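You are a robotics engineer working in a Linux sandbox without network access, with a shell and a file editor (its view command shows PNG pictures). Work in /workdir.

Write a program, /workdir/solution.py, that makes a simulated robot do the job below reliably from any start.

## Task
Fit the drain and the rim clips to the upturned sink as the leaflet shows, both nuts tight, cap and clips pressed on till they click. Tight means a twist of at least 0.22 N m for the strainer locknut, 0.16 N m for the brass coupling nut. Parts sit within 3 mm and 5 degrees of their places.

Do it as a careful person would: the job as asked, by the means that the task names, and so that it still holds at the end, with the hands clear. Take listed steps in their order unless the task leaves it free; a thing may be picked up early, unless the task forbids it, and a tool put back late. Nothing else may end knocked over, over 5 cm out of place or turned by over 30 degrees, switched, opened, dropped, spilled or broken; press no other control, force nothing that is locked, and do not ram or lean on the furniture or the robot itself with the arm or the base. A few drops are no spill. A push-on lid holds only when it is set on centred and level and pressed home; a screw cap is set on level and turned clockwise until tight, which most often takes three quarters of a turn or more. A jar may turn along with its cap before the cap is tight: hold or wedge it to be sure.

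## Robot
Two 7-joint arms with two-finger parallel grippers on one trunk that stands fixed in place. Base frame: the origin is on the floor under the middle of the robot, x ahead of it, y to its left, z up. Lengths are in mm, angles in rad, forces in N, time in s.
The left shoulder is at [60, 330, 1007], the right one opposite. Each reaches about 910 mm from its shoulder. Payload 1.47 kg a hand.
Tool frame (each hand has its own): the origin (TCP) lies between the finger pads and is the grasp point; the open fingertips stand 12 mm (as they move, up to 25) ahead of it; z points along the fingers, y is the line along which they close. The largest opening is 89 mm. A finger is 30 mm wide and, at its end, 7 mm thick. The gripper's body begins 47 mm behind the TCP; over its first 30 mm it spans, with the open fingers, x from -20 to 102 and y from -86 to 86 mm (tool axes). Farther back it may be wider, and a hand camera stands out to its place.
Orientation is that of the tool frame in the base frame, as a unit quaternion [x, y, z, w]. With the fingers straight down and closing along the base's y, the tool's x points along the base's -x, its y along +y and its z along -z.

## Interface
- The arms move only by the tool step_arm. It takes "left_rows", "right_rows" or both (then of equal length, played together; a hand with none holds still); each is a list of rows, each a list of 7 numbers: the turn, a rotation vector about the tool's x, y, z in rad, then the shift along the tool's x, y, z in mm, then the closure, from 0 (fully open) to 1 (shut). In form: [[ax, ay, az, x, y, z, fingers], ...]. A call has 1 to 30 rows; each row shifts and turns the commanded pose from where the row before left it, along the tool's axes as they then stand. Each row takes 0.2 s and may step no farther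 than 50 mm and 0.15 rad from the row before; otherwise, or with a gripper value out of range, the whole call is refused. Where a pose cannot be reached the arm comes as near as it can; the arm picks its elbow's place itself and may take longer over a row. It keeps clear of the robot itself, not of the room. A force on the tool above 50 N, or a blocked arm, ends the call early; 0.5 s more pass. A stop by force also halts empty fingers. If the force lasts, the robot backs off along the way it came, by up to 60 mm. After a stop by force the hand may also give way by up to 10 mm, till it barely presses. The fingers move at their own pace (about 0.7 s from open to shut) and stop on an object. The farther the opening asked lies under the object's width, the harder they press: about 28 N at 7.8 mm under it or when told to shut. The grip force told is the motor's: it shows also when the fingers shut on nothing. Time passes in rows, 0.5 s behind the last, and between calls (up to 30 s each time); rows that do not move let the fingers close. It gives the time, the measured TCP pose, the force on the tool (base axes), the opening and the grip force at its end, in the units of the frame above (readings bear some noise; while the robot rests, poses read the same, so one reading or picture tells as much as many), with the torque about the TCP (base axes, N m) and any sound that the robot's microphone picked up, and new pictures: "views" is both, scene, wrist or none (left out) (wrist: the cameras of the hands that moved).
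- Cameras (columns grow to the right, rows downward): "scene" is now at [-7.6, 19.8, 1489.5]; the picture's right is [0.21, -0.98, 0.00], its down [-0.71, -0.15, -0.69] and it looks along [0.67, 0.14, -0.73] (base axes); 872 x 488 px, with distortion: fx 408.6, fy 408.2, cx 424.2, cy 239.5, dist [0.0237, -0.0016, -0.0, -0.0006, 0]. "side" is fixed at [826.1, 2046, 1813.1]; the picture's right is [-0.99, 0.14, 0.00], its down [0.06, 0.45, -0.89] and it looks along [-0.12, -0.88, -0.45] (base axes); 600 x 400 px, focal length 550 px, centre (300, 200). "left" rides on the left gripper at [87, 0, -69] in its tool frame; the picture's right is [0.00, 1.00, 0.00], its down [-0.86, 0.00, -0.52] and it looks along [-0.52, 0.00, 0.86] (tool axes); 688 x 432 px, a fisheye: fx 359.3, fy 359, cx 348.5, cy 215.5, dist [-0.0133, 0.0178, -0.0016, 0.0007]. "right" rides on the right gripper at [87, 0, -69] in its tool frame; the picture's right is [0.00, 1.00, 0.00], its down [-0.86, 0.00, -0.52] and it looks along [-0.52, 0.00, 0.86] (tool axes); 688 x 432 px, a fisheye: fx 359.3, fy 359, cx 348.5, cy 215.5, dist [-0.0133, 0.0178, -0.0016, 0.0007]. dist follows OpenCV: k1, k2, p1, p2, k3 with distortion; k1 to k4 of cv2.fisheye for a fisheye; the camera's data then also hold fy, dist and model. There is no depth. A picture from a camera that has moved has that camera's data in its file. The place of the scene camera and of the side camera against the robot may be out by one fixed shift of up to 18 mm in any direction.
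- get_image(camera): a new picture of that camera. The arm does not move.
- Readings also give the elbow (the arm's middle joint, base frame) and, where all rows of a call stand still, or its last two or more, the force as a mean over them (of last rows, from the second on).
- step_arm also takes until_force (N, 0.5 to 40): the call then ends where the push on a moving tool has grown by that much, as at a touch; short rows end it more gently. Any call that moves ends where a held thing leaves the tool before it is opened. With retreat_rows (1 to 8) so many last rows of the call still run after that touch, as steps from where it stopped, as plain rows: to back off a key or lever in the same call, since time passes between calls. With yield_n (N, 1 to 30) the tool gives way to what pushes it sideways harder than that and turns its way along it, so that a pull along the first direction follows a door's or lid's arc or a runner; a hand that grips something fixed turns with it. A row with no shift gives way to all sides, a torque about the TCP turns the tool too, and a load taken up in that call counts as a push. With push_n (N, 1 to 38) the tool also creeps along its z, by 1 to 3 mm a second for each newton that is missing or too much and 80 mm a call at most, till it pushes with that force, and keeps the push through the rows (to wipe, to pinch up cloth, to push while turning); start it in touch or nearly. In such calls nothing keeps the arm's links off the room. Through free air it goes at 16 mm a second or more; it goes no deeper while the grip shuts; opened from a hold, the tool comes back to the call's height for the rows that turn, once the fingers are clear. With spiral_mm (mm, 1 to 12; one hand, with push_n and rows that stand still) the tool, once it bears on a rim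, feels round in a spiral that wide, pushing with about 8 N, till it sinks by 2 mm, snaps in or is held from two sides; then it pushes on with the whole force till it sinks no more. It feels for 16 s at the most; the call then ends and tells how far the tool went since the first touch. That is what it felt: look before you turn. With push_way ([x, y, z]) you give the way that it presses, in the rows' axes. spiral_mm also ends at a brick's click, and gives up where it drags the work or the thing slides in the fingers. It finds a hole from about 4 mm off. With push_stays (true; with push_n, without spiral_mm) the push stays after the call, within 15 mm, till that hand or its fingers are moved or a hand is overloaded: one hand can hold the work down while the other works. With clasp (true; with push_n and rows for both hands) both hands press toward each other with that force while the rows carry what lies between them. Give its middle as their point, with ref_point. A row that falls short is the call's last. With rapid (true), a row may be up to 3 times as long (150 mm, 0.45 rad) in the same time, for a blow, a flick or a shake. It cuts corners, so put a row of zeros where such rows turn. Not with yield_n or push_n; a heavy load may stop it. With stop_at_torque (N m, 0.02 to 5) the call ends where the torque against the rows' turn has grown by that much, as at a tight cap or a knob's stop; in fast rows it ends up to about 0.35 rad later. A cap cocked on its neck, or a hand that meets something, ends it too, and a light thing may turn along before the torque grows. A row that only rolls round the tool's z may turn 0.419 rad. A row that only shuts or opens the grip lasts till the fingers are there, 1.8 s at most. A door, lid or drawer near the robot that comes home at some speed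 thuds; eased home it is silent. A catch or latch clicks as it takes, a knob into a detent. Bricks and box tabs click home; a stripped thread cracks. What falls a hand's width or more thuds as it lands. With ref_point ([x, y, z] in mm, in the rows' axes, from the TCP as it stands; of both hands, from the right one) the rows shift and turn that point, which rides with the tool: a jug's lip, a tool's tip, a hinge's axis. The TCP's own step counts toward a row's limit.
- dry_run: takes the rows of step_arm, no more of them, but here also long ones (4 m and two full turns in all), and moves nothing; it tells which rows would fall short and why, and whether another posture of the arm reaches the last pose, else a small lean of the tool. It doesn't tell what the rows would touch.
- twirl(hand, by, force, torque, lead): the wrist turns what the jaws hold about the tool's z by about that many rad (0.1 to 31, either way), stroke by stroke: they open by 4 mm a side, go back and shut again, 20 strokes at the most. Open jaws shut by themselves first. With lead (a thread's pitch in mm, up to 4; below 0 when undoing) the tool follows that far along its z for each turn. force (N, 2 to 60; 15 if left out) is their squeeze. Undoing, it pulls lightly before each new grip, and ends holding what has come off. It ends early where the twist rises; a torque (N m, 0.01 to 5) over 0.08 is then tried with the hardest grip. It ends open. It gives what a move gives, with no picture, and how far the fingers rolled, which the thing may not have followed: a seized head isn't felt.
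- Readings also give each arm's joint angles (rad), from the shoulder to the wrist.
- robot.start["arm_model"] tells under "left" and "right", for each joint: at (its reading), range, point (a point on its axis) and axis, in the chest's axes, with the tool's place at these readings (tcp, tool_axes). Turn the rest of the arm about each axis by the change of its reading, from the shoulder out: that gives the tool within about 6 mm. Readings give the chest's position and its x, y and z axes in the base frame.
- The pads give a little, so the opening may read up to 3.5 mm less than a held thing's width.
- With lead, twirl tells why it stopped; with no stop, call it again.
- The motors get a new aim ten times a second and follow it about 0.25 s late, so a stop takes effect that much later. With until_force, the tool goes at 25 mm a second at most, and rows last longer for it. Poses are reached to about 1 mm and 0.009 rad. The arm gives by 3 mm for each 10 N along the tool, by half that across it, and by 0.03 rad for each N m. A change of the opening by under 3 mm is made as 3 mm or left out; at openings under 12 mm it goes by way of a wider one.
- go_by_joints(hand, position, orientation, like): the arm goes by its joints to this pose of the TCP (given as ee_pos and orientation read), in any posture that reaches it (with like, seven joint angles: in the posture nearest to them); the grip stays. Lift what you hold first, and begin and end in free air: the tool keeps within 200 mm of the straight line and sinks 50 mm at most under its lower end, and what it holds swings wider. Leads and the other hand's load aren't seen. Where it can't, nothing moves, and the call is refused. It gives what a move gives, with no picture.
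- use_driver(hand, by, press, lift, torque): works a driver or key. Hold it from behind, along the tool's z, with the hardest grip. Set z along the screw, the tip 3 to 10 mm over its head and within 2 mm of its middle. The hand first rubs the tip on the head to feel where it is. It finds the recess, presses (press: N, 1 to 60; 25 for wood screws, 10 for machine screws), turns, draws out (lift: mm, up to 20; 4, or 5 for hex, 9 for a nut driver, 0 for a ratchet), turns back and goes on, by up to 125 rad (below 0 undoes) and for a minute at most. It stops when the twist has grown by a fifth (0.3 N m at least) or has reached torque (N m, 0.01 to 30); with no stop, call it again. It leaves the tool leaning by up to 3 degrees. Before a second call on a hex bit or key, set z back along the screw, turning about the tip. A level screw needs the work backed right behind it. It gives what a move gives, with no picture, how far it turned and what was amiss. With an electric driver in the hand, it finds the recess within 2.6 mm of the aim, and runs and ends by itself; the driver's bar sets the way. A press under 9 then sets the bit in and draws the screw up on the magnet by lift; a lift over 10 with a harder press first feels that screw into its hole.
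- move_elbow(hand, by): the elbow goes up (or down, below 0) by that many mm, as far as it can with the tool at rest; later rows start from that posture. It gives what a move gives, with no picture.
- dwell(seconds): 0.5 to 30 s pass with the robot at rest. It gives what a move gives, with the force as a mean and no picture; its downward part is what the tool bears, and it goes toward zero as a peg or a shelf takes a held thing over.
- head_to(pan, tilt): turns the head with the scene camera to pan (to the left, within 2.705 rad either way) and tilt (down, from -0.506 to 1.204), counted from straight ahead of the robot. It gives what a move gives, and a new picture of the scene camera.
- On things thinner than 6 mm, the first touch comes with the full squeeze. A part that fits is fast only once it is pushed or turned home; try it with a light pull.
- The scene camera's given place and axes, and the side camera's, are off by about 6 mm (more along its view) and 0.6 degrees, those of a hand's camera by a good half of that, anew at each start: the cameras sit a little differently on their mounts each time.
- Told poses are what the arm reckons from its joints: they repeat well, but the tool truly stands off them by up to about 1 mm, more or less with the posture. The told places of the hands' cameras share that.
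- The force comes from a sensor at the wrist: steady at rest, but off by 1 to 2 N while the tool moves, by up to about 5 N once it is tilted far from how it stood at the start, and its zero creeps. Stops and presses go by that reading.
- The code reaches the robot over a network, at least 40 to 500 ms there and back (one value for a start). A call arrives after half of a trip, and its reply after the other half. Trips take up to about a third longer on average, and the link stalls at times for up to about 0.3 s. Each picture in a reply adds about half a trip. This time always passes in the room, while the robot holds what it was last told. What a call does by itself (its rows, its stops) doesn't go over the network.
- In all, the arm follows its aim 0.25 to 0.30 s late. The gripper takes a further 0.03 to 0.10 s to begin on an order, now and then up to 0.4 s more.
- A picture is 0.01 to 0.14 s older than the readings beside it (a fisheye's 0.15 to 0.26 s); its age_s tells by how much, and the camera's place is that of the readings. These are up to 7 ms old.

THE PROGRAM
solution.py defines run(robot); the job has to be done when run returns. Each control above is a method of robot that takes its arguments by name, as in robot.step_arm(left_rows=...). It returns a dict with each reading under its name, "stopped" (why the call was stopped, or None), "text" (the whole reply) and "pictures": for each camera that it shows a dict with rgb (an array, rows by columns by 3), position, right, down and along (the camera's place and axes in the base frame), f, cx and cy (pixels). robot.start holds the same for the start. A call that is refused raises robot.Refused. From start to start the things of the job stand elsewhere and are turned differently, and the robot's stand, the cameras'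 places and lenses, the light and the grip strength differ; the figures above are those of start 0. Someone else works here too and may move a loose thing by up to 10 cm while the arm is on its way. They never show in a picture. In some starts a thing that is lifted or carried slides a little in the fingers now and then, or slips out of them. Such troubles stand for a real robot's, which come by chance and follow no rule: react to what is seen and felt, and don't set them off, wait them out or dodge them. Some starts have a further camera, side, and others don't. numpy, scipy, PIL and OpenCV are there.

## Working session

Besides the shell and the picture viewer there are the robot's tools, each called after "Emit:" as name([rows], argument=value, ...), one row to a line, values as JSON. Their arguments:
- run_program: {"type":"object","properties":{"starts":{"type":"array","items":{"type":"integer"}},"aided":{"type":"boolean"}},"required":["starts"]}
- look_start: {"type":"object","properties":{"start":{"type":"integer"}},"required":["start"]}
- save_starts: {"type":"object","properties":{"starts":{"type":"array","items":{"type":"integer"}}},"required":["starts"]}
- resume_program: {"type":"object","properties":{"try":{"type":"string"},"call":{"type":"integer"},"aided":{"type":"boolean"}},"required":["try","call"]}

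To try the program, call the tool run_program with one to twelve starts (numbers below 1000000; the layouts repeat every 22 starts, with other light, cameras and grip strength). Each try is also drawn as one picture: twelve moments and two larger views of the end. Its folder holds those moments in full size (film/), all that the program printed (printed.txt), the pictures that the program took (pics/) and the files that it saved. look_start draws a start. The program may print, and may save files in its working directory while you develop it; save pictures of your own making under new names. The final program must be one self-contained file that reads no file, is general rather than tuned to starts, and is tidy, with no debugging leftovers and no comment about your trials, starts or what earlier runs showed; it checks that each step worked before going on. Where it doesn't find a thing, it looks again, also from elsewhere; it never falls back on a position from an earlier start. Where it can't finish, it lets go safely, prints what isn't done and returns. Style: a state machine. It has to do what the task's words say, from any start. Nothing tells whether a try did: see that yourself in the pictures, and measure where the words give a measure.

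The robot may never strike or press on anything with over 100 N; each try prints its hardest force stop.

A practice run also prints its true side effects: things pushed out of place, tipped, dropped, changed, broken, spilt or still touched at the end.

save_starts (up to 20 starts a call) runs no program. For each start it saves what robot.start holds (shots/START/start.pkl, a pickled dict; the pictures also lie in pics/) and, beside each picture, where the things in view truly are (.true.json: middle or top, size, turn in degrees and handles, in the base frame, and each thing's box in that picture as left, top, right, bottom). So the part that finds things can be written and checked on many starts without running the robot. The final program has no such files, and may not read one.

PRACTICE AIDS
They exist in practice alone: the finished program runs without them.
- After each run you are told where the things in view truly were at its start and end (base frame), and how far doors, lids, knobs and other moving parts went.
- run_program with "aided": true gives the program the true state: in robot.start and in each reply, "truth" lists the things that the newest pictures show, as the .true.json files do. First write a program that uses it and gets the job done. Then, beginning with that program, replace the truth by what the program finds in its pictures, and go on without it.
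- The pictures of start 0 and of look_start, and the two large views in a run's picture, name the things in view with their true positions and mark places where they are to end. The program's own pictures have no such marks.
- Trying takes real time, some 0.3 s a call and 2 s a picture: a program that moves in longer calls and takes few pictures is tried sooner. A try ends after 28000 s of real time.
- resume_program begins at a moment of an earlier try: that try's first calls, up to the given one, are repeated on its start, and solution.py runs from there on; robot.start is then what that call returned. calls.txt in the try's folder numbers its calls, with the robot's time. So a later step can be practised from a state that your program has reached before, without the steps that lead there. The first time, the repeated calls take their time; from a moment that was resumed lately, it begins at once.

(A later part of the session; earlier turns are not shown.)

```bash
cd /workdir; ls; ls dev src; wc -l src/*.py; cat src/s1.py
```

```text
dev
pics
runs
shots
solution.py
src
start0
tools_list.py
dev:
base.py
e1.py
e2.py
e3.py
e4.py
e5.py
e6.py
e7.py
e8.py
e9.py
geo.py
layouts.py
lib.py
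m0.pkl
mont.py
mounts.pkl
pr.sh
show.py

src:
s1.py
s2.py
s3.py
s4.py
  362 src/s1.py
  230 src/s2.py
  141 src/s3.py
  366 src/s4.py
 1099 total
"""Fits the drain and the rim clips to an upturned sink, in the leaflet's order.

Parts are found by fitting their outlines to the pictures of the hand cameras.
A state machine (class Job) fetches each one, sets it on, fastens and checks it.
Lengths are in mm, forces in N, angles in rad unless a name or a note says degrees.
"""
from dataclasses import dataclass, field
from functools import lru_cache
from itertools import product

import cv2
import numpy as np
from numpy.lib.stride_tricks import sliding_window_view
from scipy.ndimage import gaussian_filter1d, maximum_filter1d
from scipy.spatial.transform import Rotation

X, Y, Z = np.eye(3)
DEG = np.pi / 180


# ---------------------------------------------------------------- poses

def turn(vector):
    """The rotation matrix of a rotation vector."""
    return cv2.Rodrigues(np.asarray(vector, float))[0]


def turn_of(matrix):
    return Rotation.from_matrix(matrix[:3, :3]).as_rotvec()


def pose(place=(0, 0, 0), axes=None):
    result = np.eye(4)
    result[:3, 3] = place
    if axes is not None:
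        result[:3, :3] = axes
    return result


def inverse(at):
    return pose(-at[:3, :3].T @ at[:3, 3], at[:3, :3].T)


def apply(at, points):
    return np.asarray(points, float) @ at[:3, :3].T + at[:3, 3]


def shifted(at, by):
    return pose(at[:3, 3] + by, at[:3, :3])


def turned(at, vector, pivot):
    spin = turn(vector)
    return pose(pivot + spin @ (at[:3, 3] - pivot), spin @ at[:3, :3])


def length(vector):
    return float(np.linalg.norm(vector))


def unit(vectors):
    return vectors / (np.linalg.norm(vectors, axis=-1, keepdims=True) + 1e-9)


def wrap(angle):
    return (angle + np.pi) % (2 * np.pi) - np.pi


def slant(at):
    """The angle between a pose's z and the vertical."""
    return float(np.arccos(np.clip(at[2, 2], -1, 1)))


def tool_axes(heading, tilt, lean=0.0):
    """Fingers down and the camera toward heading; tilt raises the fingers that way."""
    return turn(heading * Z) @ turn(lean * X) @ turn(-tilt * Y) @ np.diag([1.0, -1.0, -1.0])


def tool_angles(at):
    """The heading, tilt and lean that tool_axes takes."""
    heading, lean = np.arctan2(at[0, 1], -at[1, 1]), np.arcsin(np.clip(-at[2, 1], -1, 1))
    fingers = (turn(heading * Z) @ turn(lean * X)).T @ at[:3, 2]
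    return np.array([heading, np.arctan2(fingers[0], -fingers[2]), lean])


# ---------------------------------------------------------------- solids

GRAZE = 0.15    # a line of sight that cuts a solid by less than this still passes


def spaced(low, high, step):
    return np.linspace(low, high, int(np.ceil((high - low) / step)) + 1)


def span(eye, rays, low, high):
    """Where rays enter and leave a slab, as shares of their length."""
    rays = np.where(np.abs(rays) < 1e-9, 1e-9, rays)
    first, second = (low + GRAZE - eye) / rays, (high - GRAZE - eye) / rays
    return np.minimum(first, second), np.maximum(first, second)


class Box:
    def __init__(self, low, high, rounded=0.0):
        self.low, self.high = np.minimum(low, high) * 1.0, np.maximum(low, high) * 1.0
        self.rounded = rounded

    def distance(self, points):
        out = np.maximum(self.low - points, points - self.high) + self.rounded
        return (np.linalg.norm(np.maximum(out, 0), axis=-1)
                + np.minimum(out.max(-1), 0) - self.rounded)

    def hides(self, eye, points):
        enter, leave = span(eye, points - eye, self.low, self.high)
        return np.maximum(enter.max(-1), 0) < np.minimum(leave.min(-1), 1)

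    def roof(self, points):
        inside = ((points[..., :2] >= self.low[:2]) & (points[..., :2] <= self.high[:2])).all(-1)
        return np.where(inside, self.high[2], -BOARD_THICK)

    def skin(self, step):
        axes = [spaced(low, high, step) for low, high in zip(self.low, self.high)]
        grid = np.stack(np.meshgrid(*axes), -1).reshape(-1, 3)
        return grid[((grid == self.low) | (grid == self.high)).any(1)]

    def edges(self, step):
        corners = [np.array(c) for c in product(*zip(self.low, self.high))]
        return [line(a, b, step) for a, b in product(corners, corners)
                if (a != b).sum() == 1 and (a <= b).all()]


class Tube:
    """A ring or, with no bore, a cylinder about z."""

    def __init__(self, bore, radius, foot, top):
        self.bore, self.radius, self.foot, self.top = bore, radius, foot, top

    def distance(self, points):
        r = np.hypot(points[..., 0], points[..., 1])
        across = np.maximum(r - self.radius, self.bore - r) if self.bore else r - self.radius
        along = np.maximum(self.foot - points[..., 2], points[..., 2] - self.top)
        return (np.hypot(np.maximum(across, 0), np.maximum(along, 0))
                + np.minimum(np.maximum(across, along), 0))

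    def hides(self, eye, points):
        rays = points - eye
        enter, leave = span(eye[2], rays[:, 2], self.foot, self.top)
        enter, leave, flat = np.maximum(enter, 0), np.minimum(leave, 1), rays[:, :2]
        nearest = np.clip(-(flat @ eye[:2]) / ((flat ** 2).sum(1) + 1e-9), enter, leave)
        r = np.linalg.norm(eye[:2] + np.stack([nearest, enter, leave])[..., None] * flat, axis=-1)
        return (enter < leave) & (r[0] < self.radius - GRAZE) & (r.max(0) > self.bore + GRAZE)

    def roof(self, points):
        return np.where(np.hypot(points[..., 0], points[..., 1]) <= self.radius, self.top, -BOARD_THICK)

    def skin(self, step):
        return np.concatenate([circle(self.radius, z, step)[:, :3]
                               for z in spaced(self.foot, self.top, step)])

    def flanks(self, eye, step):
        """The two lines along which the side is seen edge on."""
        half = np.arccos(min(1.0, self.radius / (length(eye[:2]) + 1e-9)))
        angles = np.arctan2(eye[1], eye[0]) + np.array([-half, half]) if half else []
        feet = [self.radius * np.array([np.cos(a), np.sin(a), 0]) for a in angles]
        return [line(f + self.foot * Z, f + self.top * Z, step) for f in feet]


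def line(start, end, step):
    """Outline points are rows of a place and a tangent."""
    start, way = np.asarray(start, float), np.subtract(end, start)
    count = max(1, round(length(way) / step))
    shares = (np.arange(count)[:, None] + 0.5) / count
    return np.hstack([start + shares * way, np.tile(unit(way), (count, 1))])


def circle(radius, z, step):
    count = 4 * max(2, round(np.pi * radius / step / 2))
    angle = np.arange(count) * 2 * np.pi / count
    cos, sin, zero = np.cos(angle), np.sin(angle), 0 * angle
    return np.stack([radius * cos, radius * sin, zero + z, -sin, cos, zero], 1)


class Shape:
    """Solids, the edges that show in a picture, and points of a known colour."""

    def __init__(self, solids, edges=(), flanked=(), colours=None):
        self.solids, self.edges, self.flanked = list(solids), list(edges), list(flanked)
        self.colours = colours or {}

    def distance(self, points):
        return np.min([solid.distance(points) for solid in self.solids], axis=0)

    def hides(self, eye, points):
        return np.any([solid.hides(eye, points) for solid in self.solids], axis=0)

    def outline(self, eye):
        flanks = [side for tube in self.flanked for side in tube.flanks(eye, 2.5)]
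        return np.concatenate(self.edges + flanks)


# ---------------------------------------------------------------- the gripper

WIDEST = 88.8
CAMERA_PLACE = np.array([86.6, 0.0, -69.4])
CAMERA_AXES = np.array([[0, 1, 0], [-0.8566, 0, -0.516], [-0.516, 0, 0.8566]]).T
PAD_HALF, PAD_THICK, PAD_LONG = 15.0, 7.7, 26.0


def tip_of(gap):
    """How far the fingertips stand ahead of the TCP at an opening."""
    return float(np.sqrt(55 ** 2 - (gap / 2 - 8.3) ** 2) - 29.8)


def finger_boxes(gap):
    tip, inner = tip_of(gap), gap / 2
    return [Box([-PAD_HALF, side * inner, tip - back], [PAD_HALF, side * (inner + thick), tip - front])
            for side in (1, -1) for thick, front, back in ((PAD_THICK, 0, 18), (14, 18, 40))]


def body_boxes(gap):
    half = gap / 2 + 41
    return [Box([-16, -half + 8, -47], [16, half - 8, tip_of(gap) - 40]),
            Box([-20, -half, -77], [40, half, -47]), Box([40, -35, -95], [102, 35, -47])]


@lru_cache(maxsize=None)
def gripper_points(gap):
    """Points on the fingers, and points on the body and the wrist, in the tool frame."""
    body = [box.skin(20) for box in body_boxes(gap)] + [Tube(0, 52, -260, -77).skin(30)]
    return np.concatenate([box.skin(5) for box in finger_boxes(gap)]), np.concatenate(body)


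def finger_outline(gap):
    """The edges of the fingertips that stand out against the room."""
    tip, half, edges = tip_of(gap) - 1.1, 14.77, []
    for side in (1, -1):
        inner, outer = side * (gap / 2 + 0.29), side * (gap / 2 + 7.91)
        for start, end, step in (([-half, inner, tip - 28], [-half, inner, tip - 4], 2),
                                 ([4 - half, inner, tip], [half - 4, inner, tip], 2),
                                 ([half, inner + 2 * side, tip], [half, outer - side, tip], 1),
                                 ([half, outer, tip - 2], [half, outer, tip - 10], 1.4)):
            edges.append(line(start, end, step) * [1, 1, 1, side, side, side])
    return np.concatenate(edges)


# ---------------------------------------------------------------- the kit

# Heights are counted from the board's top, places from the middle of the sink.
BOARD_TOP, BOARD_THICK, BOARD_HALF = 752.0, 12.0, (165.0, 430.0)
FLANGE_HALF, FLANGE_TOP, BASIN_TOP = 147.0, 3.0, 100.0
THREAD_TOP, SEAT, DRAIN_TOP = 123.0, 142.0, 145.0
TABS = [np.array([x, y, FLANGE_TOP]) for y in (134.0, -134.0) for x in (60.0, -60.0)]


def tab_box(place):
    return Box(place - [16, 1.5, 0], place + [16, 1.5, 12])


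def bench_shape():
    """The bench, the board, its rails for the rings and its brackets for the sink."""
    solids = [Box([-190, -800, -60], [500, 640, -BOARD_THICK]),
              Box([-BOARD_HALF[0], -BOARD_HALF[1], -60], [*BOARD_HALF, 0])]
    for (x, y, half), side in product(((-120, 215, 33), (-120, 307, 33), (-25, 215, 33),
                                       (-25, 307, 25)), (12, -12)):
        solids.append(Box([x - half, y + side - 3, -20], [x + half, y + side + 3, 8]))
    for corner in product((1, -1), (1, -1), (1,)):
        solids += [Box(np.multiply(corner, low), np.multiply(corner, [160, 160, 10]))
                   for low in ([150, 118, -20], [118, 150, -20])]
    return Shape(solids)


def sink_shape():
    half, top = FLANGE_HALF, FLANGE_TOP
    drain = [Tube(16, 25.3, BASIN_TOP - 20, THREAD_TOP), Tube(15.9, 23, THREAD_TOP - 5, SEAT),
             Tube(21, 23, SEAT - 5, DRAIN_TOP)]
    solids = [Box([-half, -half, -20], [half, half, top]),
              Box([-110, -110, -40], [110, 110, BASIN_TOP], 14)] + drain + [tab_box(t) for t in TABS]
    corners = [np.array([x, y, top]) for x, y in ((half, half), (-half, half),
                                                  (-half, -half), (half, -half))]
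    rim = [line(a + 0.1 * (b - a), b + 0.1 * (a - b), 4)
           for a, b in zip(corners, corners[1:] + corners[:1])]
    mouth = [circle(15.9, SEAT + 0.6, 1.5), circle(21, DRAIN_TOP, 2.5), circle(23, DRAIN_TOP, 2.5)]
    return Shape(solids, rim + mouth, colours={"dim": circle(10, SEAT + 1, 3)[:, :3]})


BENCH, SINK = bench_shape(), sink_shape()
GRID = np.stack(np.meshgrid(np.arange(-200, 201), np.arange(-450, 451), indexing="ij"), -1)
GROUND = BOARD_TOP + np.max([solid.roof(GRID) for solid in BENCH.solids + SINK.solids], axis=0)
LEAFLET = Shape([Box([235, -260, -20], [400, 260, 260])])


def round_shape(tubes, circles, colours, flanked=None):
    """colours names, for each colour, circles that lie in faces of that colour."""
    patches = {name: np.concatenate([circle(r, z, 7)[:, :3] for r, z in rings])
               for name, rings in colours.items()}
    return Shape(tubes, [circle(r, z, 2.5) for r, z in circles],
                 tubes if flanked is None else flanked, patches)


def ring_shape(bore, radius, height, colour):
    middle = (bore + radius) / 2
    faces = [(middle, 0), (middle, height), (bore, height / 2), (radius, height / 2)]
    return round_shape([Tube(bore, radius, 0, height)], product((bore, radius), (0, height)),
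                       {colour: faces})


def clip_shape():
    body = Box([-13.8, -6.8, 0], [13.8, 6.8, 25.8])
    shank, head = Tube(0, 2.5, 25.8, 38.5), Tube(0, 4.1, 38.5, 41.6)
    faces = body.skin(5)
    faces = faces[((faces == body.low) | (faces == body.high)).sum(1) == 1]
    screw = np.concatenate([circle(2.5, z, 2)[:, :3] for z in (30, 34, head.top)])
    corners = [turn(60 * k * DEG * Z) @ (4.8 * X) for k in range(7)]
    hexagon = [line(a + z * Z, b + z * Z, 1.5)
               for a, b in zip(corners, corners[1:]) for z in (head.foot, head.top)]
    return Shape([body, shank, head], body.edges(2.5) + hexagon, [shank],
                 {"slate": faces, "steel": screw})


@dataclass(eq=False)
class Kind:
    """A kind of part: what it looks like, how it may lie, and where it belongs."""
    name: str
    shape: Shape
    hand: str                # the hand on whose side it is laid out
    home: float              # the height of its foot once it is fitted
    entry: float             # the height of its foot where it meets what it goes onto
    deep: float              # the height of its foot below which it has surely gone on
    stand_off: float         # from how far back the camera sees past it to that place
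    rests: tuple = (0,)      # how far it may be tipped over when it lies loose, in degrees
    is_round: bool = True
    skin: np.ndarray = field(init=False)

    def __post_init__(self):
        self.skin = np.concatenate([solid.skin(3.5) for solid in self.shape.solids])
        self.height = self.skin[:, 2].max()
        self.radius = np.hypot(self.skin[:, 0], self.skin[:, 1]).max()
        self.middle = Z * self.height / 2


GASKET = Kind("rubber gasket", ring_shape(26, 30, 4, "black"), "left", 100, 145, 147, 45)
FIBRE = Kind("fibre ring", ring_shape(26, 30, 2, "red"), "left", 104, 145, 126, 45)
LOCKNUT = Kind("locknut", ring_shape(25.9, 29.5, 13.5, "steel"), "left", 106, 145, 120, 45)
WASHER = Kind("flanged washer", round_shape(
    [Tube(14.4, 20.6, 0, 3), Tube(14.4, 16.6, 0, 12)],
    [(14.4, 0), (20.6, 0), (20.6, 3), (14.4, 12), (16.6, 12)],
    {"steel": [(17.5, 0), (18.6, 3), (15.5, 12), (16.6, 7)]}), "left", 142, 145, 143.3, 45, (0, 180))
TAILPIECE = Kind("tailpiece", round_shape(
    [Tube(17, 18.9, 0, 75), Tube(17, 20.5, 0, 2)],
    [(17, 0), (20.5, 0), (17, 75), (18.9, 75)],
    {"steel": [(18, 75), (18.7, 0)], "dim": [(5, 72), (11, 72), (11, 3)]}),
    "right", 146, 154, 151.5, 95, (0, 90, 180))
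BRASS_NUT = Kind("coupling nut", round_shape(
    [Tube(23.8, 27.3, 0, 17), Tube(19.3, 27.3, 15, 17)],
    [(23.8, 0), (27.3, 0), (19.3, 17), (27.3, 17)],
    {"brass": [(21.5, 17), (25, 17), (25.3, 0), (27.3, 8)]}), "right", 134, 221, 148, 65, (0, 90, 180))
CAP = Kind("cap", round_shape(
    [Tube(19.5, 22.3, 0, 17), Tube(0, 22.3, 13, 17)],
    [(19.5, 0), (22.3, 0), (22.3, 17)],
    {"orange": [(6, 17), (13, 17), (19, 17), (21, 0), (22.3, 8), (10, 13)]}),
    "right", 208, 221, 213, 65, (0, 90, 180))
CLIP = Kind("rim clip", clip_shape(), "", FLANGE_TOP, 15, 9, 32, is_round=False)
DRAIN_PARTS = [GASKET, FIBRE, LOCKNUT, WASHER, TAILPIECE, BRASS_NUT, CAP]
```

```bash
cd /workdir; cat src/s2.py
```

```text
# ---------------------------------------------------------------- pictures

# Ranges of brightness, red over green and green over blue: logarithms, against the wood's.
COLOURS = {"black": ((-9, -0.55), (-0.4, 0.15), (-0.6, 0.15)),
           "red": ((-0.9, 0.4), (0.25, 9), (-0.3, 0.5)),
           "orange": ((-0.8, 0.8), (0.18, 9), (0.0, 9)),
           "brass": ((-1.0, 0.9), (-0.13, 0.18), (0.12, 9)),
           "steel": ((-0.8, 9), (-0.35, -0.08), (-0.6, -0.15)),
           "slate": ((-1.0, 0.15), (-0.35, -0.08), (-0.6, -0.15)),
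           "dim": ((-9, -0.25), (-0.4, 0.3), (-0.6, 0.5))}
SOFTNESS = (0.15, 0.06, 0.08)
BINS = 8    # edge directions told apart


class View:
    """One picture of a hand's fisheye camera, with the place it was taken from."""

    def __init__(self, picture, tool, gap, mount):
        self.picture, self.tool, self.gap = picture, tool, gap
        self.image = picture["rgb"].astype(np.float32)
        self.size = np.array(self.image.shape[1::-1])
        self.focal = np.array([picture["f"], picture.get("fy", picture["f"])])
        self.centre = np.array([picture["cx"], picture["cy"]])
        self.gripper = (Shape(finger_boxes(gap - 1) + finger_boxes(gap + 2) + body_boxes(gap)[:1]), tool)
        self.maps = {}
        self.set_mount(mount)

    def set_mount(self, mount):
        self.eye = apply(self.tool, CAMERA_PLACE + mount[:3])
        self.axes = self.tool[:3, :3] @ turn(mount[3:]) @ CAMERA_AXES

    def bend(self, angle):
        k, square = self.picture["dist"], angle ** 2
        return 1 + square * (k[0] + square * (k[1] + square * (k[2] + square * k[3])))

    def project(self, points):
        local = (points - self.eye) @ self.axes
        radius = np.hypot(local[..., 0], local[..., 1]) + 1e-9
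        angle = np.minimum(np.arctan2(radius, local[..., 2]), 1.5)
        return local[..., :2] * (angle * self.bend(angle) / radius)[..., None] * self.focal + self.centre

    def ray(self, pixel):
        offset = (pixel - self.centre) / self.focal
        angle = length(offset)
        for _ in range(4):
            angle = length(offset) / self.bend(angle)
        return self.axes @ np.append(unit(offset) * np.sin(angle), np.cos(angle))

    def sees(self, points, things):
        pixels = self.project(points)
        seen = ((pixels > 6) & (pixels < self.size - 7)).all(-1)
        for shape, at in [self.gripper, *things]:
            back = inverse(at)
            seen &= ~shape.hides(apply(back, self.eye), apply(back, points))
        return seen

    def outline(self, shape, at, others=()):
        """The points of a shape's outline that are in sight, and their tangents."""
        rows = shape.outline(apply(inverse(at), self.eye))
        points, tangents = apply(at, rows[:, :3]), rows[:, 3:] @ at[:3, :3].T
        seen = self.sees(points, [(shape, at), *others])
        seen &= np.linalg.norm(np.cross(tangents, unit(points - self.eye)), axis=1) > 0.3
        return points[seen], tangents[seen]

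    def patches(self, shape, at, others=()):
        """For each colour, the points that face the camera and should show it."""
        eye = apply(inverse(at), self.eye)
        for name, points in shape.colours.items():
            points = apply(at, points[shape.distance(points + unit(eye - points)) > 0.35])
            yield name, points[self.sees(points, [(shape, at), *others])]

    def normals(self, points, tangents):
        pixels = self.project(points)
        along = unit(self.project(points + 0.1 * tangents) - pixels)
        return pixels, along @ np.array([[0, -1], [1, 0]])

    def edges_near(self, points, tangents, width, rising=False):
        """The nearest clear edge across each point: its pixel, the normal and its contrast."""
        pixels, normals = self.normals(points, tangents)
        steps = np.arange(-width - 2, width + 2.01, 0.5)
        across = pixels[:, None] + steps[:, None] * normals[:, None]
        profile = 0
        for along in (-1, 0, 1):
            at = (across + along * normals[:, None, ::-1] * [-1, 1]).astype(np.float32)
            profile = profile + cv2.remap(self.image, at[..., 0], at[..., 1], cv2.INTER_LINEAR) / 3
        slope = 2 * gaussian_filter1d(profile, 1.4, axis=1, order=1)
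        slope = slope.mean(2) if rising else np.sqrt((slope ** 2).mean(2))
        before, here, after = slope[:, 3:-5], slope[:, 4:-4], slope[:, 5:-3]
        peaks = here * (here >= before) * (here >= after)
        best = np.arange(len(points)), (peaks * np.exp(-0.5 * (steps[4:-4] / width) ** 2)).argmax(1)
        curve = np.minimum(before[best] - 2 * here[best] + after[best], -1e-6)
        offset = steps[4 + best[1]] + 0.25 * np.clip((before[best] - after[best]) / curve, -2, 2)
        contrast = peaks[best] / np.sqrt(profile.mean(2)[best[0], best[1] + 4] + 12)
        return pixels + offset[:, None] * normals, normals, np.clip(contrast / 0.45 - 0.25, 0, 1)

    def colour(self, name):
        """For each pixel, how well it fits a colour."""
        if "tones" not in self.maps:
            red, green, blue = np.log(cv2.GaussianBlur(self.image, (0, 0), 0.8) + 12).transpose(2, 0, 1)
            tones = np.stack([(red + green + blue) / 3, red - green, green - blue], -1)
            warm = tones[(tones[..., 1] + tones[..., 2] > 0.3) & (tones[..., 0] > 4)]
            self.maps["tones"] = tones - (np.median(warm, 0) if len(warm) else [4.7, 0.2, 0.25])
        if name not in self.maps:
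            low, high = np.transpose(COLOURS[name])
            inside = np.minimum(self.maps["tones"] - low, high - self.maps["tones"]) / SOFTNESS
            self.maps[name] = np.clip(0.5 + 0.5 * inside, 0, 1).min(-1).astype(np.float32)
        return self.maps[name]

    def layers(self, scale):
        """Edge strength by direction, then the colours, in a picture shrunk by scale."""
        if scale not in self.maps:
            def shrink(image):
                return cv2.GaussianBlur(image, (0, 0), 0.6 * scale)[::scale, ::scale]
            down, right = np.gradient(np.log(shrink(self.image) + 25), axis=(0, 1))
            slopes = [np.sqrt(((right * np.cos(a) + down * np.sin(a)) ** 2).mean(2))
                      for a in np.arange(BINS) * np.pi / BINS]
            lines = [np.maximum(slopes[i] - slopes[i - BINS // 2], 0) for i in range(BINS)]
            lines = [cv2.GaussianBlur((s ** 2 / (s ** 2 + 0.04 ** 2)).astype(np.float32), (0, 0), 0.6)
                     for s in lines]
            self.maps[scale] = np.stack(lines + [shrink(self.colour(name)) for name in COLOURS])
        return self.maps[scale]

    def slide(self, shape, at, reach, others=(), normal=Z, scale=None):
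        """Moves a shape in a plane, by up to reach, to where it fits best: (score, pose)."""
        points, tangents = self.outline(shape, at, others)
        if len(points) < 12:
            return 0.0, at
        middle = points.mean(0)
        zoom = self.focal[0] / length(middle - self.eye)
        scale = scale or int(np.clip(round(zoom), 1, 3))
        half = int(np.ceil(reach * zoom / scale))
        if (scale, half) not in self.maps:
            padded = np.pad(self.layers(scale), ((0, 0), (half, half), (half, half)))
            self.maps[scale, half] = sliding_window_view(padded, (2 * half + 1,) * 2, (1, 2))
        windows = self.maps[scale, half]

        def total(layer, pixels):
            columns, rows = np.round(pixels / scale).astype(int).T
            return windows[layer, rows, columns].sum(0)
        pixels, normals = self.normals(points, tangents)
        bins = np.round(np.arctan2(normals[:, 1], normals[:, 0]) * BINS / np.pi).astype(int) % BINS
        score = total(bins, pixels) / (len(pixels) + 6)
        patches = [(BINS + list(COLOURS).index(name), self.project(spots))
                   for name, spots in self.patches(shape, at, others) if len(spots)]
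        if patches:
            score *= 0.3 + 0.7 * sum(total(*p) for p in patches) / sum(len(p[1]) for p in patches)
        row, column = np.unravel_index(score.argmax(), score.shape)
        ray = self.ray(self.project(middle) + scale * np.array([column - half, row - half]))
        target = self.eye + ray * ((middle - self.eye) @ normal) / (ray @ normal)
        return float(score.max()), shifted(at, target - middle)

    def support(self, shape, at, others=()):
        """How much of a shape's outline, and of its colour, the picture bears out."""
        points, tangents = self.outline(shape, at, others)
        if len(points) < 8:
            return 0.0, 0.0
        found, _, contrast = self.edges_near(points, tangents, 2.5)
        miss = np.linalg.norm(found - self.project(points), axis=1)
        slack = 0.9 + 0.25 * self.focal[0] / length(points.mean(0) - self.eye)
        tints = [self.colour(name)[tuple(np.round(self.project(spots)).astype(int).T[::-1])]
                 for name, spots in self.patches(shape, at, others) if len(spots)]
        return (float((contrast * np.exp(-0.5 * (miss / slack) ** 2)).sum() / (len(points) + 4)),
                float(np.concatenate(tints).mean()) if tints else 1.0)

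    def score(self, shape, at, others=()):
        edges, colour = self.support(shape, at, others)
        return edges * (0.3 + 0.7 * colour)


def descend(misses, state, spread, weights, scale):
    """Robust Gauss-Newton steps on a state that is expected near zero, within spread."""
    for _ in range(3):
        miss = misses(state)
        slopes = np.stack([(misses(state + 1e-3 * step) - miss) / 1e-3 for step in np.diag(spread)], 1)
        weighted = slopes.T * (weights / (1 + (miss / scale) ** 2))
        state = state - spread * np.linalg.solve(weighted @ slopes + np.eye(len(state)),
                                                 weighted @ miss + state / spread)
    return state


def find_mount(view):
    """How the camera sits on the hand, from where it sees the open fingers."""
    rows = finger_outline(view.gap)
    points, tangents = apply(view.tool, rows[:, :3]), rows[:, 3:] @ view.tool[:3, :3].T
    mount, spread = np.zeros(6), np.array([10, 10, 10, 0.008, 0.008, 0.008])
    for width in (26, 20, 12, 6, 3, 2):
        view.set_mount(mount)
        found, normals, contrast = view.edges_near(points, tangents, width, rising=True)

        def misses(state):
            view.set_mount(state)
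            return ((view.project(points) - found) * normals).sum(1)
        mount = descend(misses, mount, spread, 6 * contrast, max(0.5, width / 5))
    return mount


def refine(views, shape, start, spread, others=(), prior=None, pivot=None, axes=np.eye(3),
           rest=None, widths=(4, 3, 2, 2)):
    """Fits a shape's pose to the edges in some views.

    spread tells how far it may be from prior (or from start): along axes, in mm, and about
    them, in degrees. rest gives a pose's height over what carries it, which should be nil.
    """
    prior = start if prior is None else prior
    pivot = prior[:3, 3] if pivot is None else pivot
    spread = np.multiply(spread, [1, 1, 1, DEG, DEG, DEG])
    change = start @ inverse(prior)
    state = np.concatenate([(apply(change, pivot) - pivot) @ axes, turn_of(change) @ axes])

    def placed(state):
        return shifted(turned(prior, axes @ state[3:], pivot), axes @ state[:3])
    for width in widths:
        at, matches = placed(state), []
        for view in views:
            points, tangents = view.outline(shape, at, others)
            if len(points):
                matches.append((view, apply(inverse(at), points), *view.edges_near(points, tangents, width)))
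        if not matches:
            break

        def misses(state):
            at = placed(state)
            return np.concatenate([((view.project(apply(at, local)) - found) * normals).sum(1)
                                   for view, local, found, normals, _ in matches]
                                  + [[0.1 * rest(at) if rest else 0.0]])
        weights = np.concatenate([0.5 * match[-1] for match in matches] + [[600.0]])
        state = descend(misses, state, spread, weights, width / 3)
    return placed(state)
```

```bash
cd /workdir; cat src/s3.py
```

```text
# ---------------------------------------------------------------- what is where

FOUND = 0.36    # the least score at which a fitted shape counts as seen


@dataclass(eq=False)
class Part:
    kind: Kind
    at: np.ndarray
    score: float = 1.0

    @property
    def middle(self):
        return apply(self.at, self.kind.middle)


def find_sink(views):
    """The sink's pose, wherever it stands on the bench, or None."""
    guesses = [view.slide(SINK, pose([x, y, BOARD_TOP], turn(yaw * DEG * Z)), 30, scale=2)
               for view, x, y, yaw in product(views, range(620, 830, 50), range(-150, 400, 50),
                                              range(-9, 10, 3))]
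    guesses.sort(key=lambda guess: -guess[0])
    fits = [refine(views, SINK, at, [9, 9, 0.01, 0.01, 0.01, 2], widths=(6, 4, 3, 2))
            for _, at in guesses[:8]]
    scores = [np.mean([view.score(SINK, at) for view in views]) for at in fits]
    return fits[np.argmax(scores)] if max(scores) > FOUND else None


class Scene:
    """The board, the sink with what has been fitted to it, and the loose parts."""

    def __init__(self, sink):
        self.board, self.sink = sink, sink
        self.fitted = []    # parts, with their poses in the sink's frame
        self.loose = []

    def assembly(self):
        return [(SINK, self.sink)] + [(p.kind.shape, self.sink @ p.at) for p in self.fitted]

    def ground(self, points):
        """The height of whatever would carry a part at these points."""
        local = np.clip(apply(inverse(self.board), points)[:, :2], GRID[0, 0], GRID[-1, -1])
        return GROUND[tuple(np.round(local - GRID[0, 0]).astype(int).T)]

    def height_over_ground(self, kind, at):
        points = apply(at, kind.skin)
        return (points[:, 2] - self.ground(points)).min()

    def settled(self, kind, place, axes):
        at = pose(place - axes @ kind.middle, axes)
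        return shifted(at, -self.height_over_ground(kind, at) * Z)

    def slope(self, kind, place):
        """The turn that lays a part against a step in the ground, if it lies by one."""
        around = circle(kind.radius, 0, 3)[:, :3]
        rise = self.ground(place + around) @ around * 2 / (around ** 2).sum()
        return unit(np.cross(rise, Z)) * np.arctan(min(0.85 * length(rise), 0.6))

    def sites(self, hand=None):
        """Places to search: on one hand's side of the sink or, with none, everywhere."""
        across = np.arange(165, 560, 30)
        rows = {"left": across, "right": -across}.get(hand, np.arange(-600, 601, 30))
        return apply(self.board, [(x, y, 0) for x in range(-180, 215, 30) for y in rows])

    def spot(self, view, kind, sites, tipped=True):
        """The likeliest poses of a part near some sites, best first."""
        guesses, others = [], self.assembly()
        tint = cv2.blur(view.colour(next(iter(kind.shape.colours))), (15, 15))
        tint = cv2.dilate(tint, np.ones((41, 41), np.uint8))
        tops = sites * [1, 1, 0] + (self.ground(sites) + kind.height / 2)[:, None] * Z
        for site in tops[view.sees(tops + Z * kind.height / 2, [])]:
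            if tint[tuple(view.project(site).astype(int)[::-1])] > 0.12:
                fits = [view.slide(kind.shape, self.settled(kind, site, axes), 20)
                        for axes in ways_to_lie(kind, tipped)]
                guesses += sorted(fits, key=lambda fit: -fit[0])[:2]
        guesses.sort(key=lambda guess: -guess[0])
        parts = [self.fit(view, kind, at, others) for score, at in guesses[:16] if score > 0.15]
        return distinct(parts, 18)

    def fit(self, view, kind, at, others, lean=0.3):
        """Fits a resting part to a view, letting it lean by some degrees."""
        for _ in range(2):
            ray = unit(apply(at, kind.middle) - view.eye)
            at = shifted(at, -ray * np.clip(self.height_over_ground(kind, at), -15, 15) / ray[2])
        at = view.slide(kind.shape, at, 4, others)[1]
        at = refine([view], kind.shape, at, [4, 4, 4, lean, lean, 8], others, pivot=apply(at, kind.middle),
                    rest=lambda at: self.height_over_ground(kind, at))
        return Part(kind, at, view.score(kind.shape, at, others))

    def study(self, view, part):
        """The pose of a part in a close view, however it lies, or None if it isn't there."""
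        kind, place = part.kind, part.middle
        others = self.assembly() + [(p.kind.shape, p.at) for p in self.loose if p is not part]
        slope = self.slope(kind, place)
        leans = [0 * slope] + ([slope] if length(slope) > 4 * DEG else [])
        parts = []
        for lean in leans:
            fits = [view.slide(kind.shape, self.settled(kind, place, turn(lean) @ axes), 12, others)
                    for axes in ways_to_lie(kind)]
            fits.sort(key=lambda fit: -fit[0])
            parts += [self.fit(view, kind, at, others, 8 if lean.any() else 0.3) for _, at in fits[:5]]
        best = max(parts, key=lambda found: found.score)
        return best if best.score > FOUND else None


def ways_to_lie(kind, tipped=True):
    """The orientations in which a part can rest on level ground."""
    headings = [turn(yaw * DEG * Z) for yaw in range(0, 360, 15)]
    if not kind.is_round:
        return headings[:12] + [h @ turn(90 * DEG * axis) for h in headings for axis in (X, Y)]
    return [h @ turn(angle * DEG * X) for angle in (kind.rests if tipped else (0,))
            for h in (headings if angle == 90 else headings[:1])]


def distinct(parts, apart):
    """The best of those parts that claim the same place, best first."""
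    kept = []
    for part in sorted(parts, key=lambda part: -part.score):
        if all(length((part.middle - other.middle)[:2]) > apart for other in kept):
            kept.append(part)
    return kept


def find_in_hand(view, kind, expected):
    """The pose of a held part, which may have slid or swung between the pads, or None."""
    axes, pads = view.tool[:3, :3], view.tool[:3, 3] + 10 * view.tool[:3, 2]
    sight = unit(apply(expected, kind.middle) - view.eye)

    def fit(start, spread):
        at = refine([view], kind.shape, start, spread, prior=expected, pivot=pads, axes=axes)
        return Part(kind, at, view.score(kind.shape, at))
    firm = fit(view.slide(kind.shape, expected, 2.5, normal=Z, scale=1)[1], [1, 1, 1, 0.5, 0.5, 0.5])
    guesses = [view.slide(kind.shape, shifted(turned(expected, swing * DEG * axes[:, 1], pads), depth * sight),
                          12, normal=sight, scale=2)
               for swing, depth in product(range(-24, 25, 4), range(-9, 13, 3))]
    guesses.sort(key=lambda guess: -guess[0])
    slid = max((fit(at, [8, 1.5, 8, 1.5, 12, 1.5]) for _, at in guesses[:4]), key=lambda part: part.score)
    best = slid if slid.score > firm.score + 0.04 else firm
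    return best if best.score > FOUND else None
```

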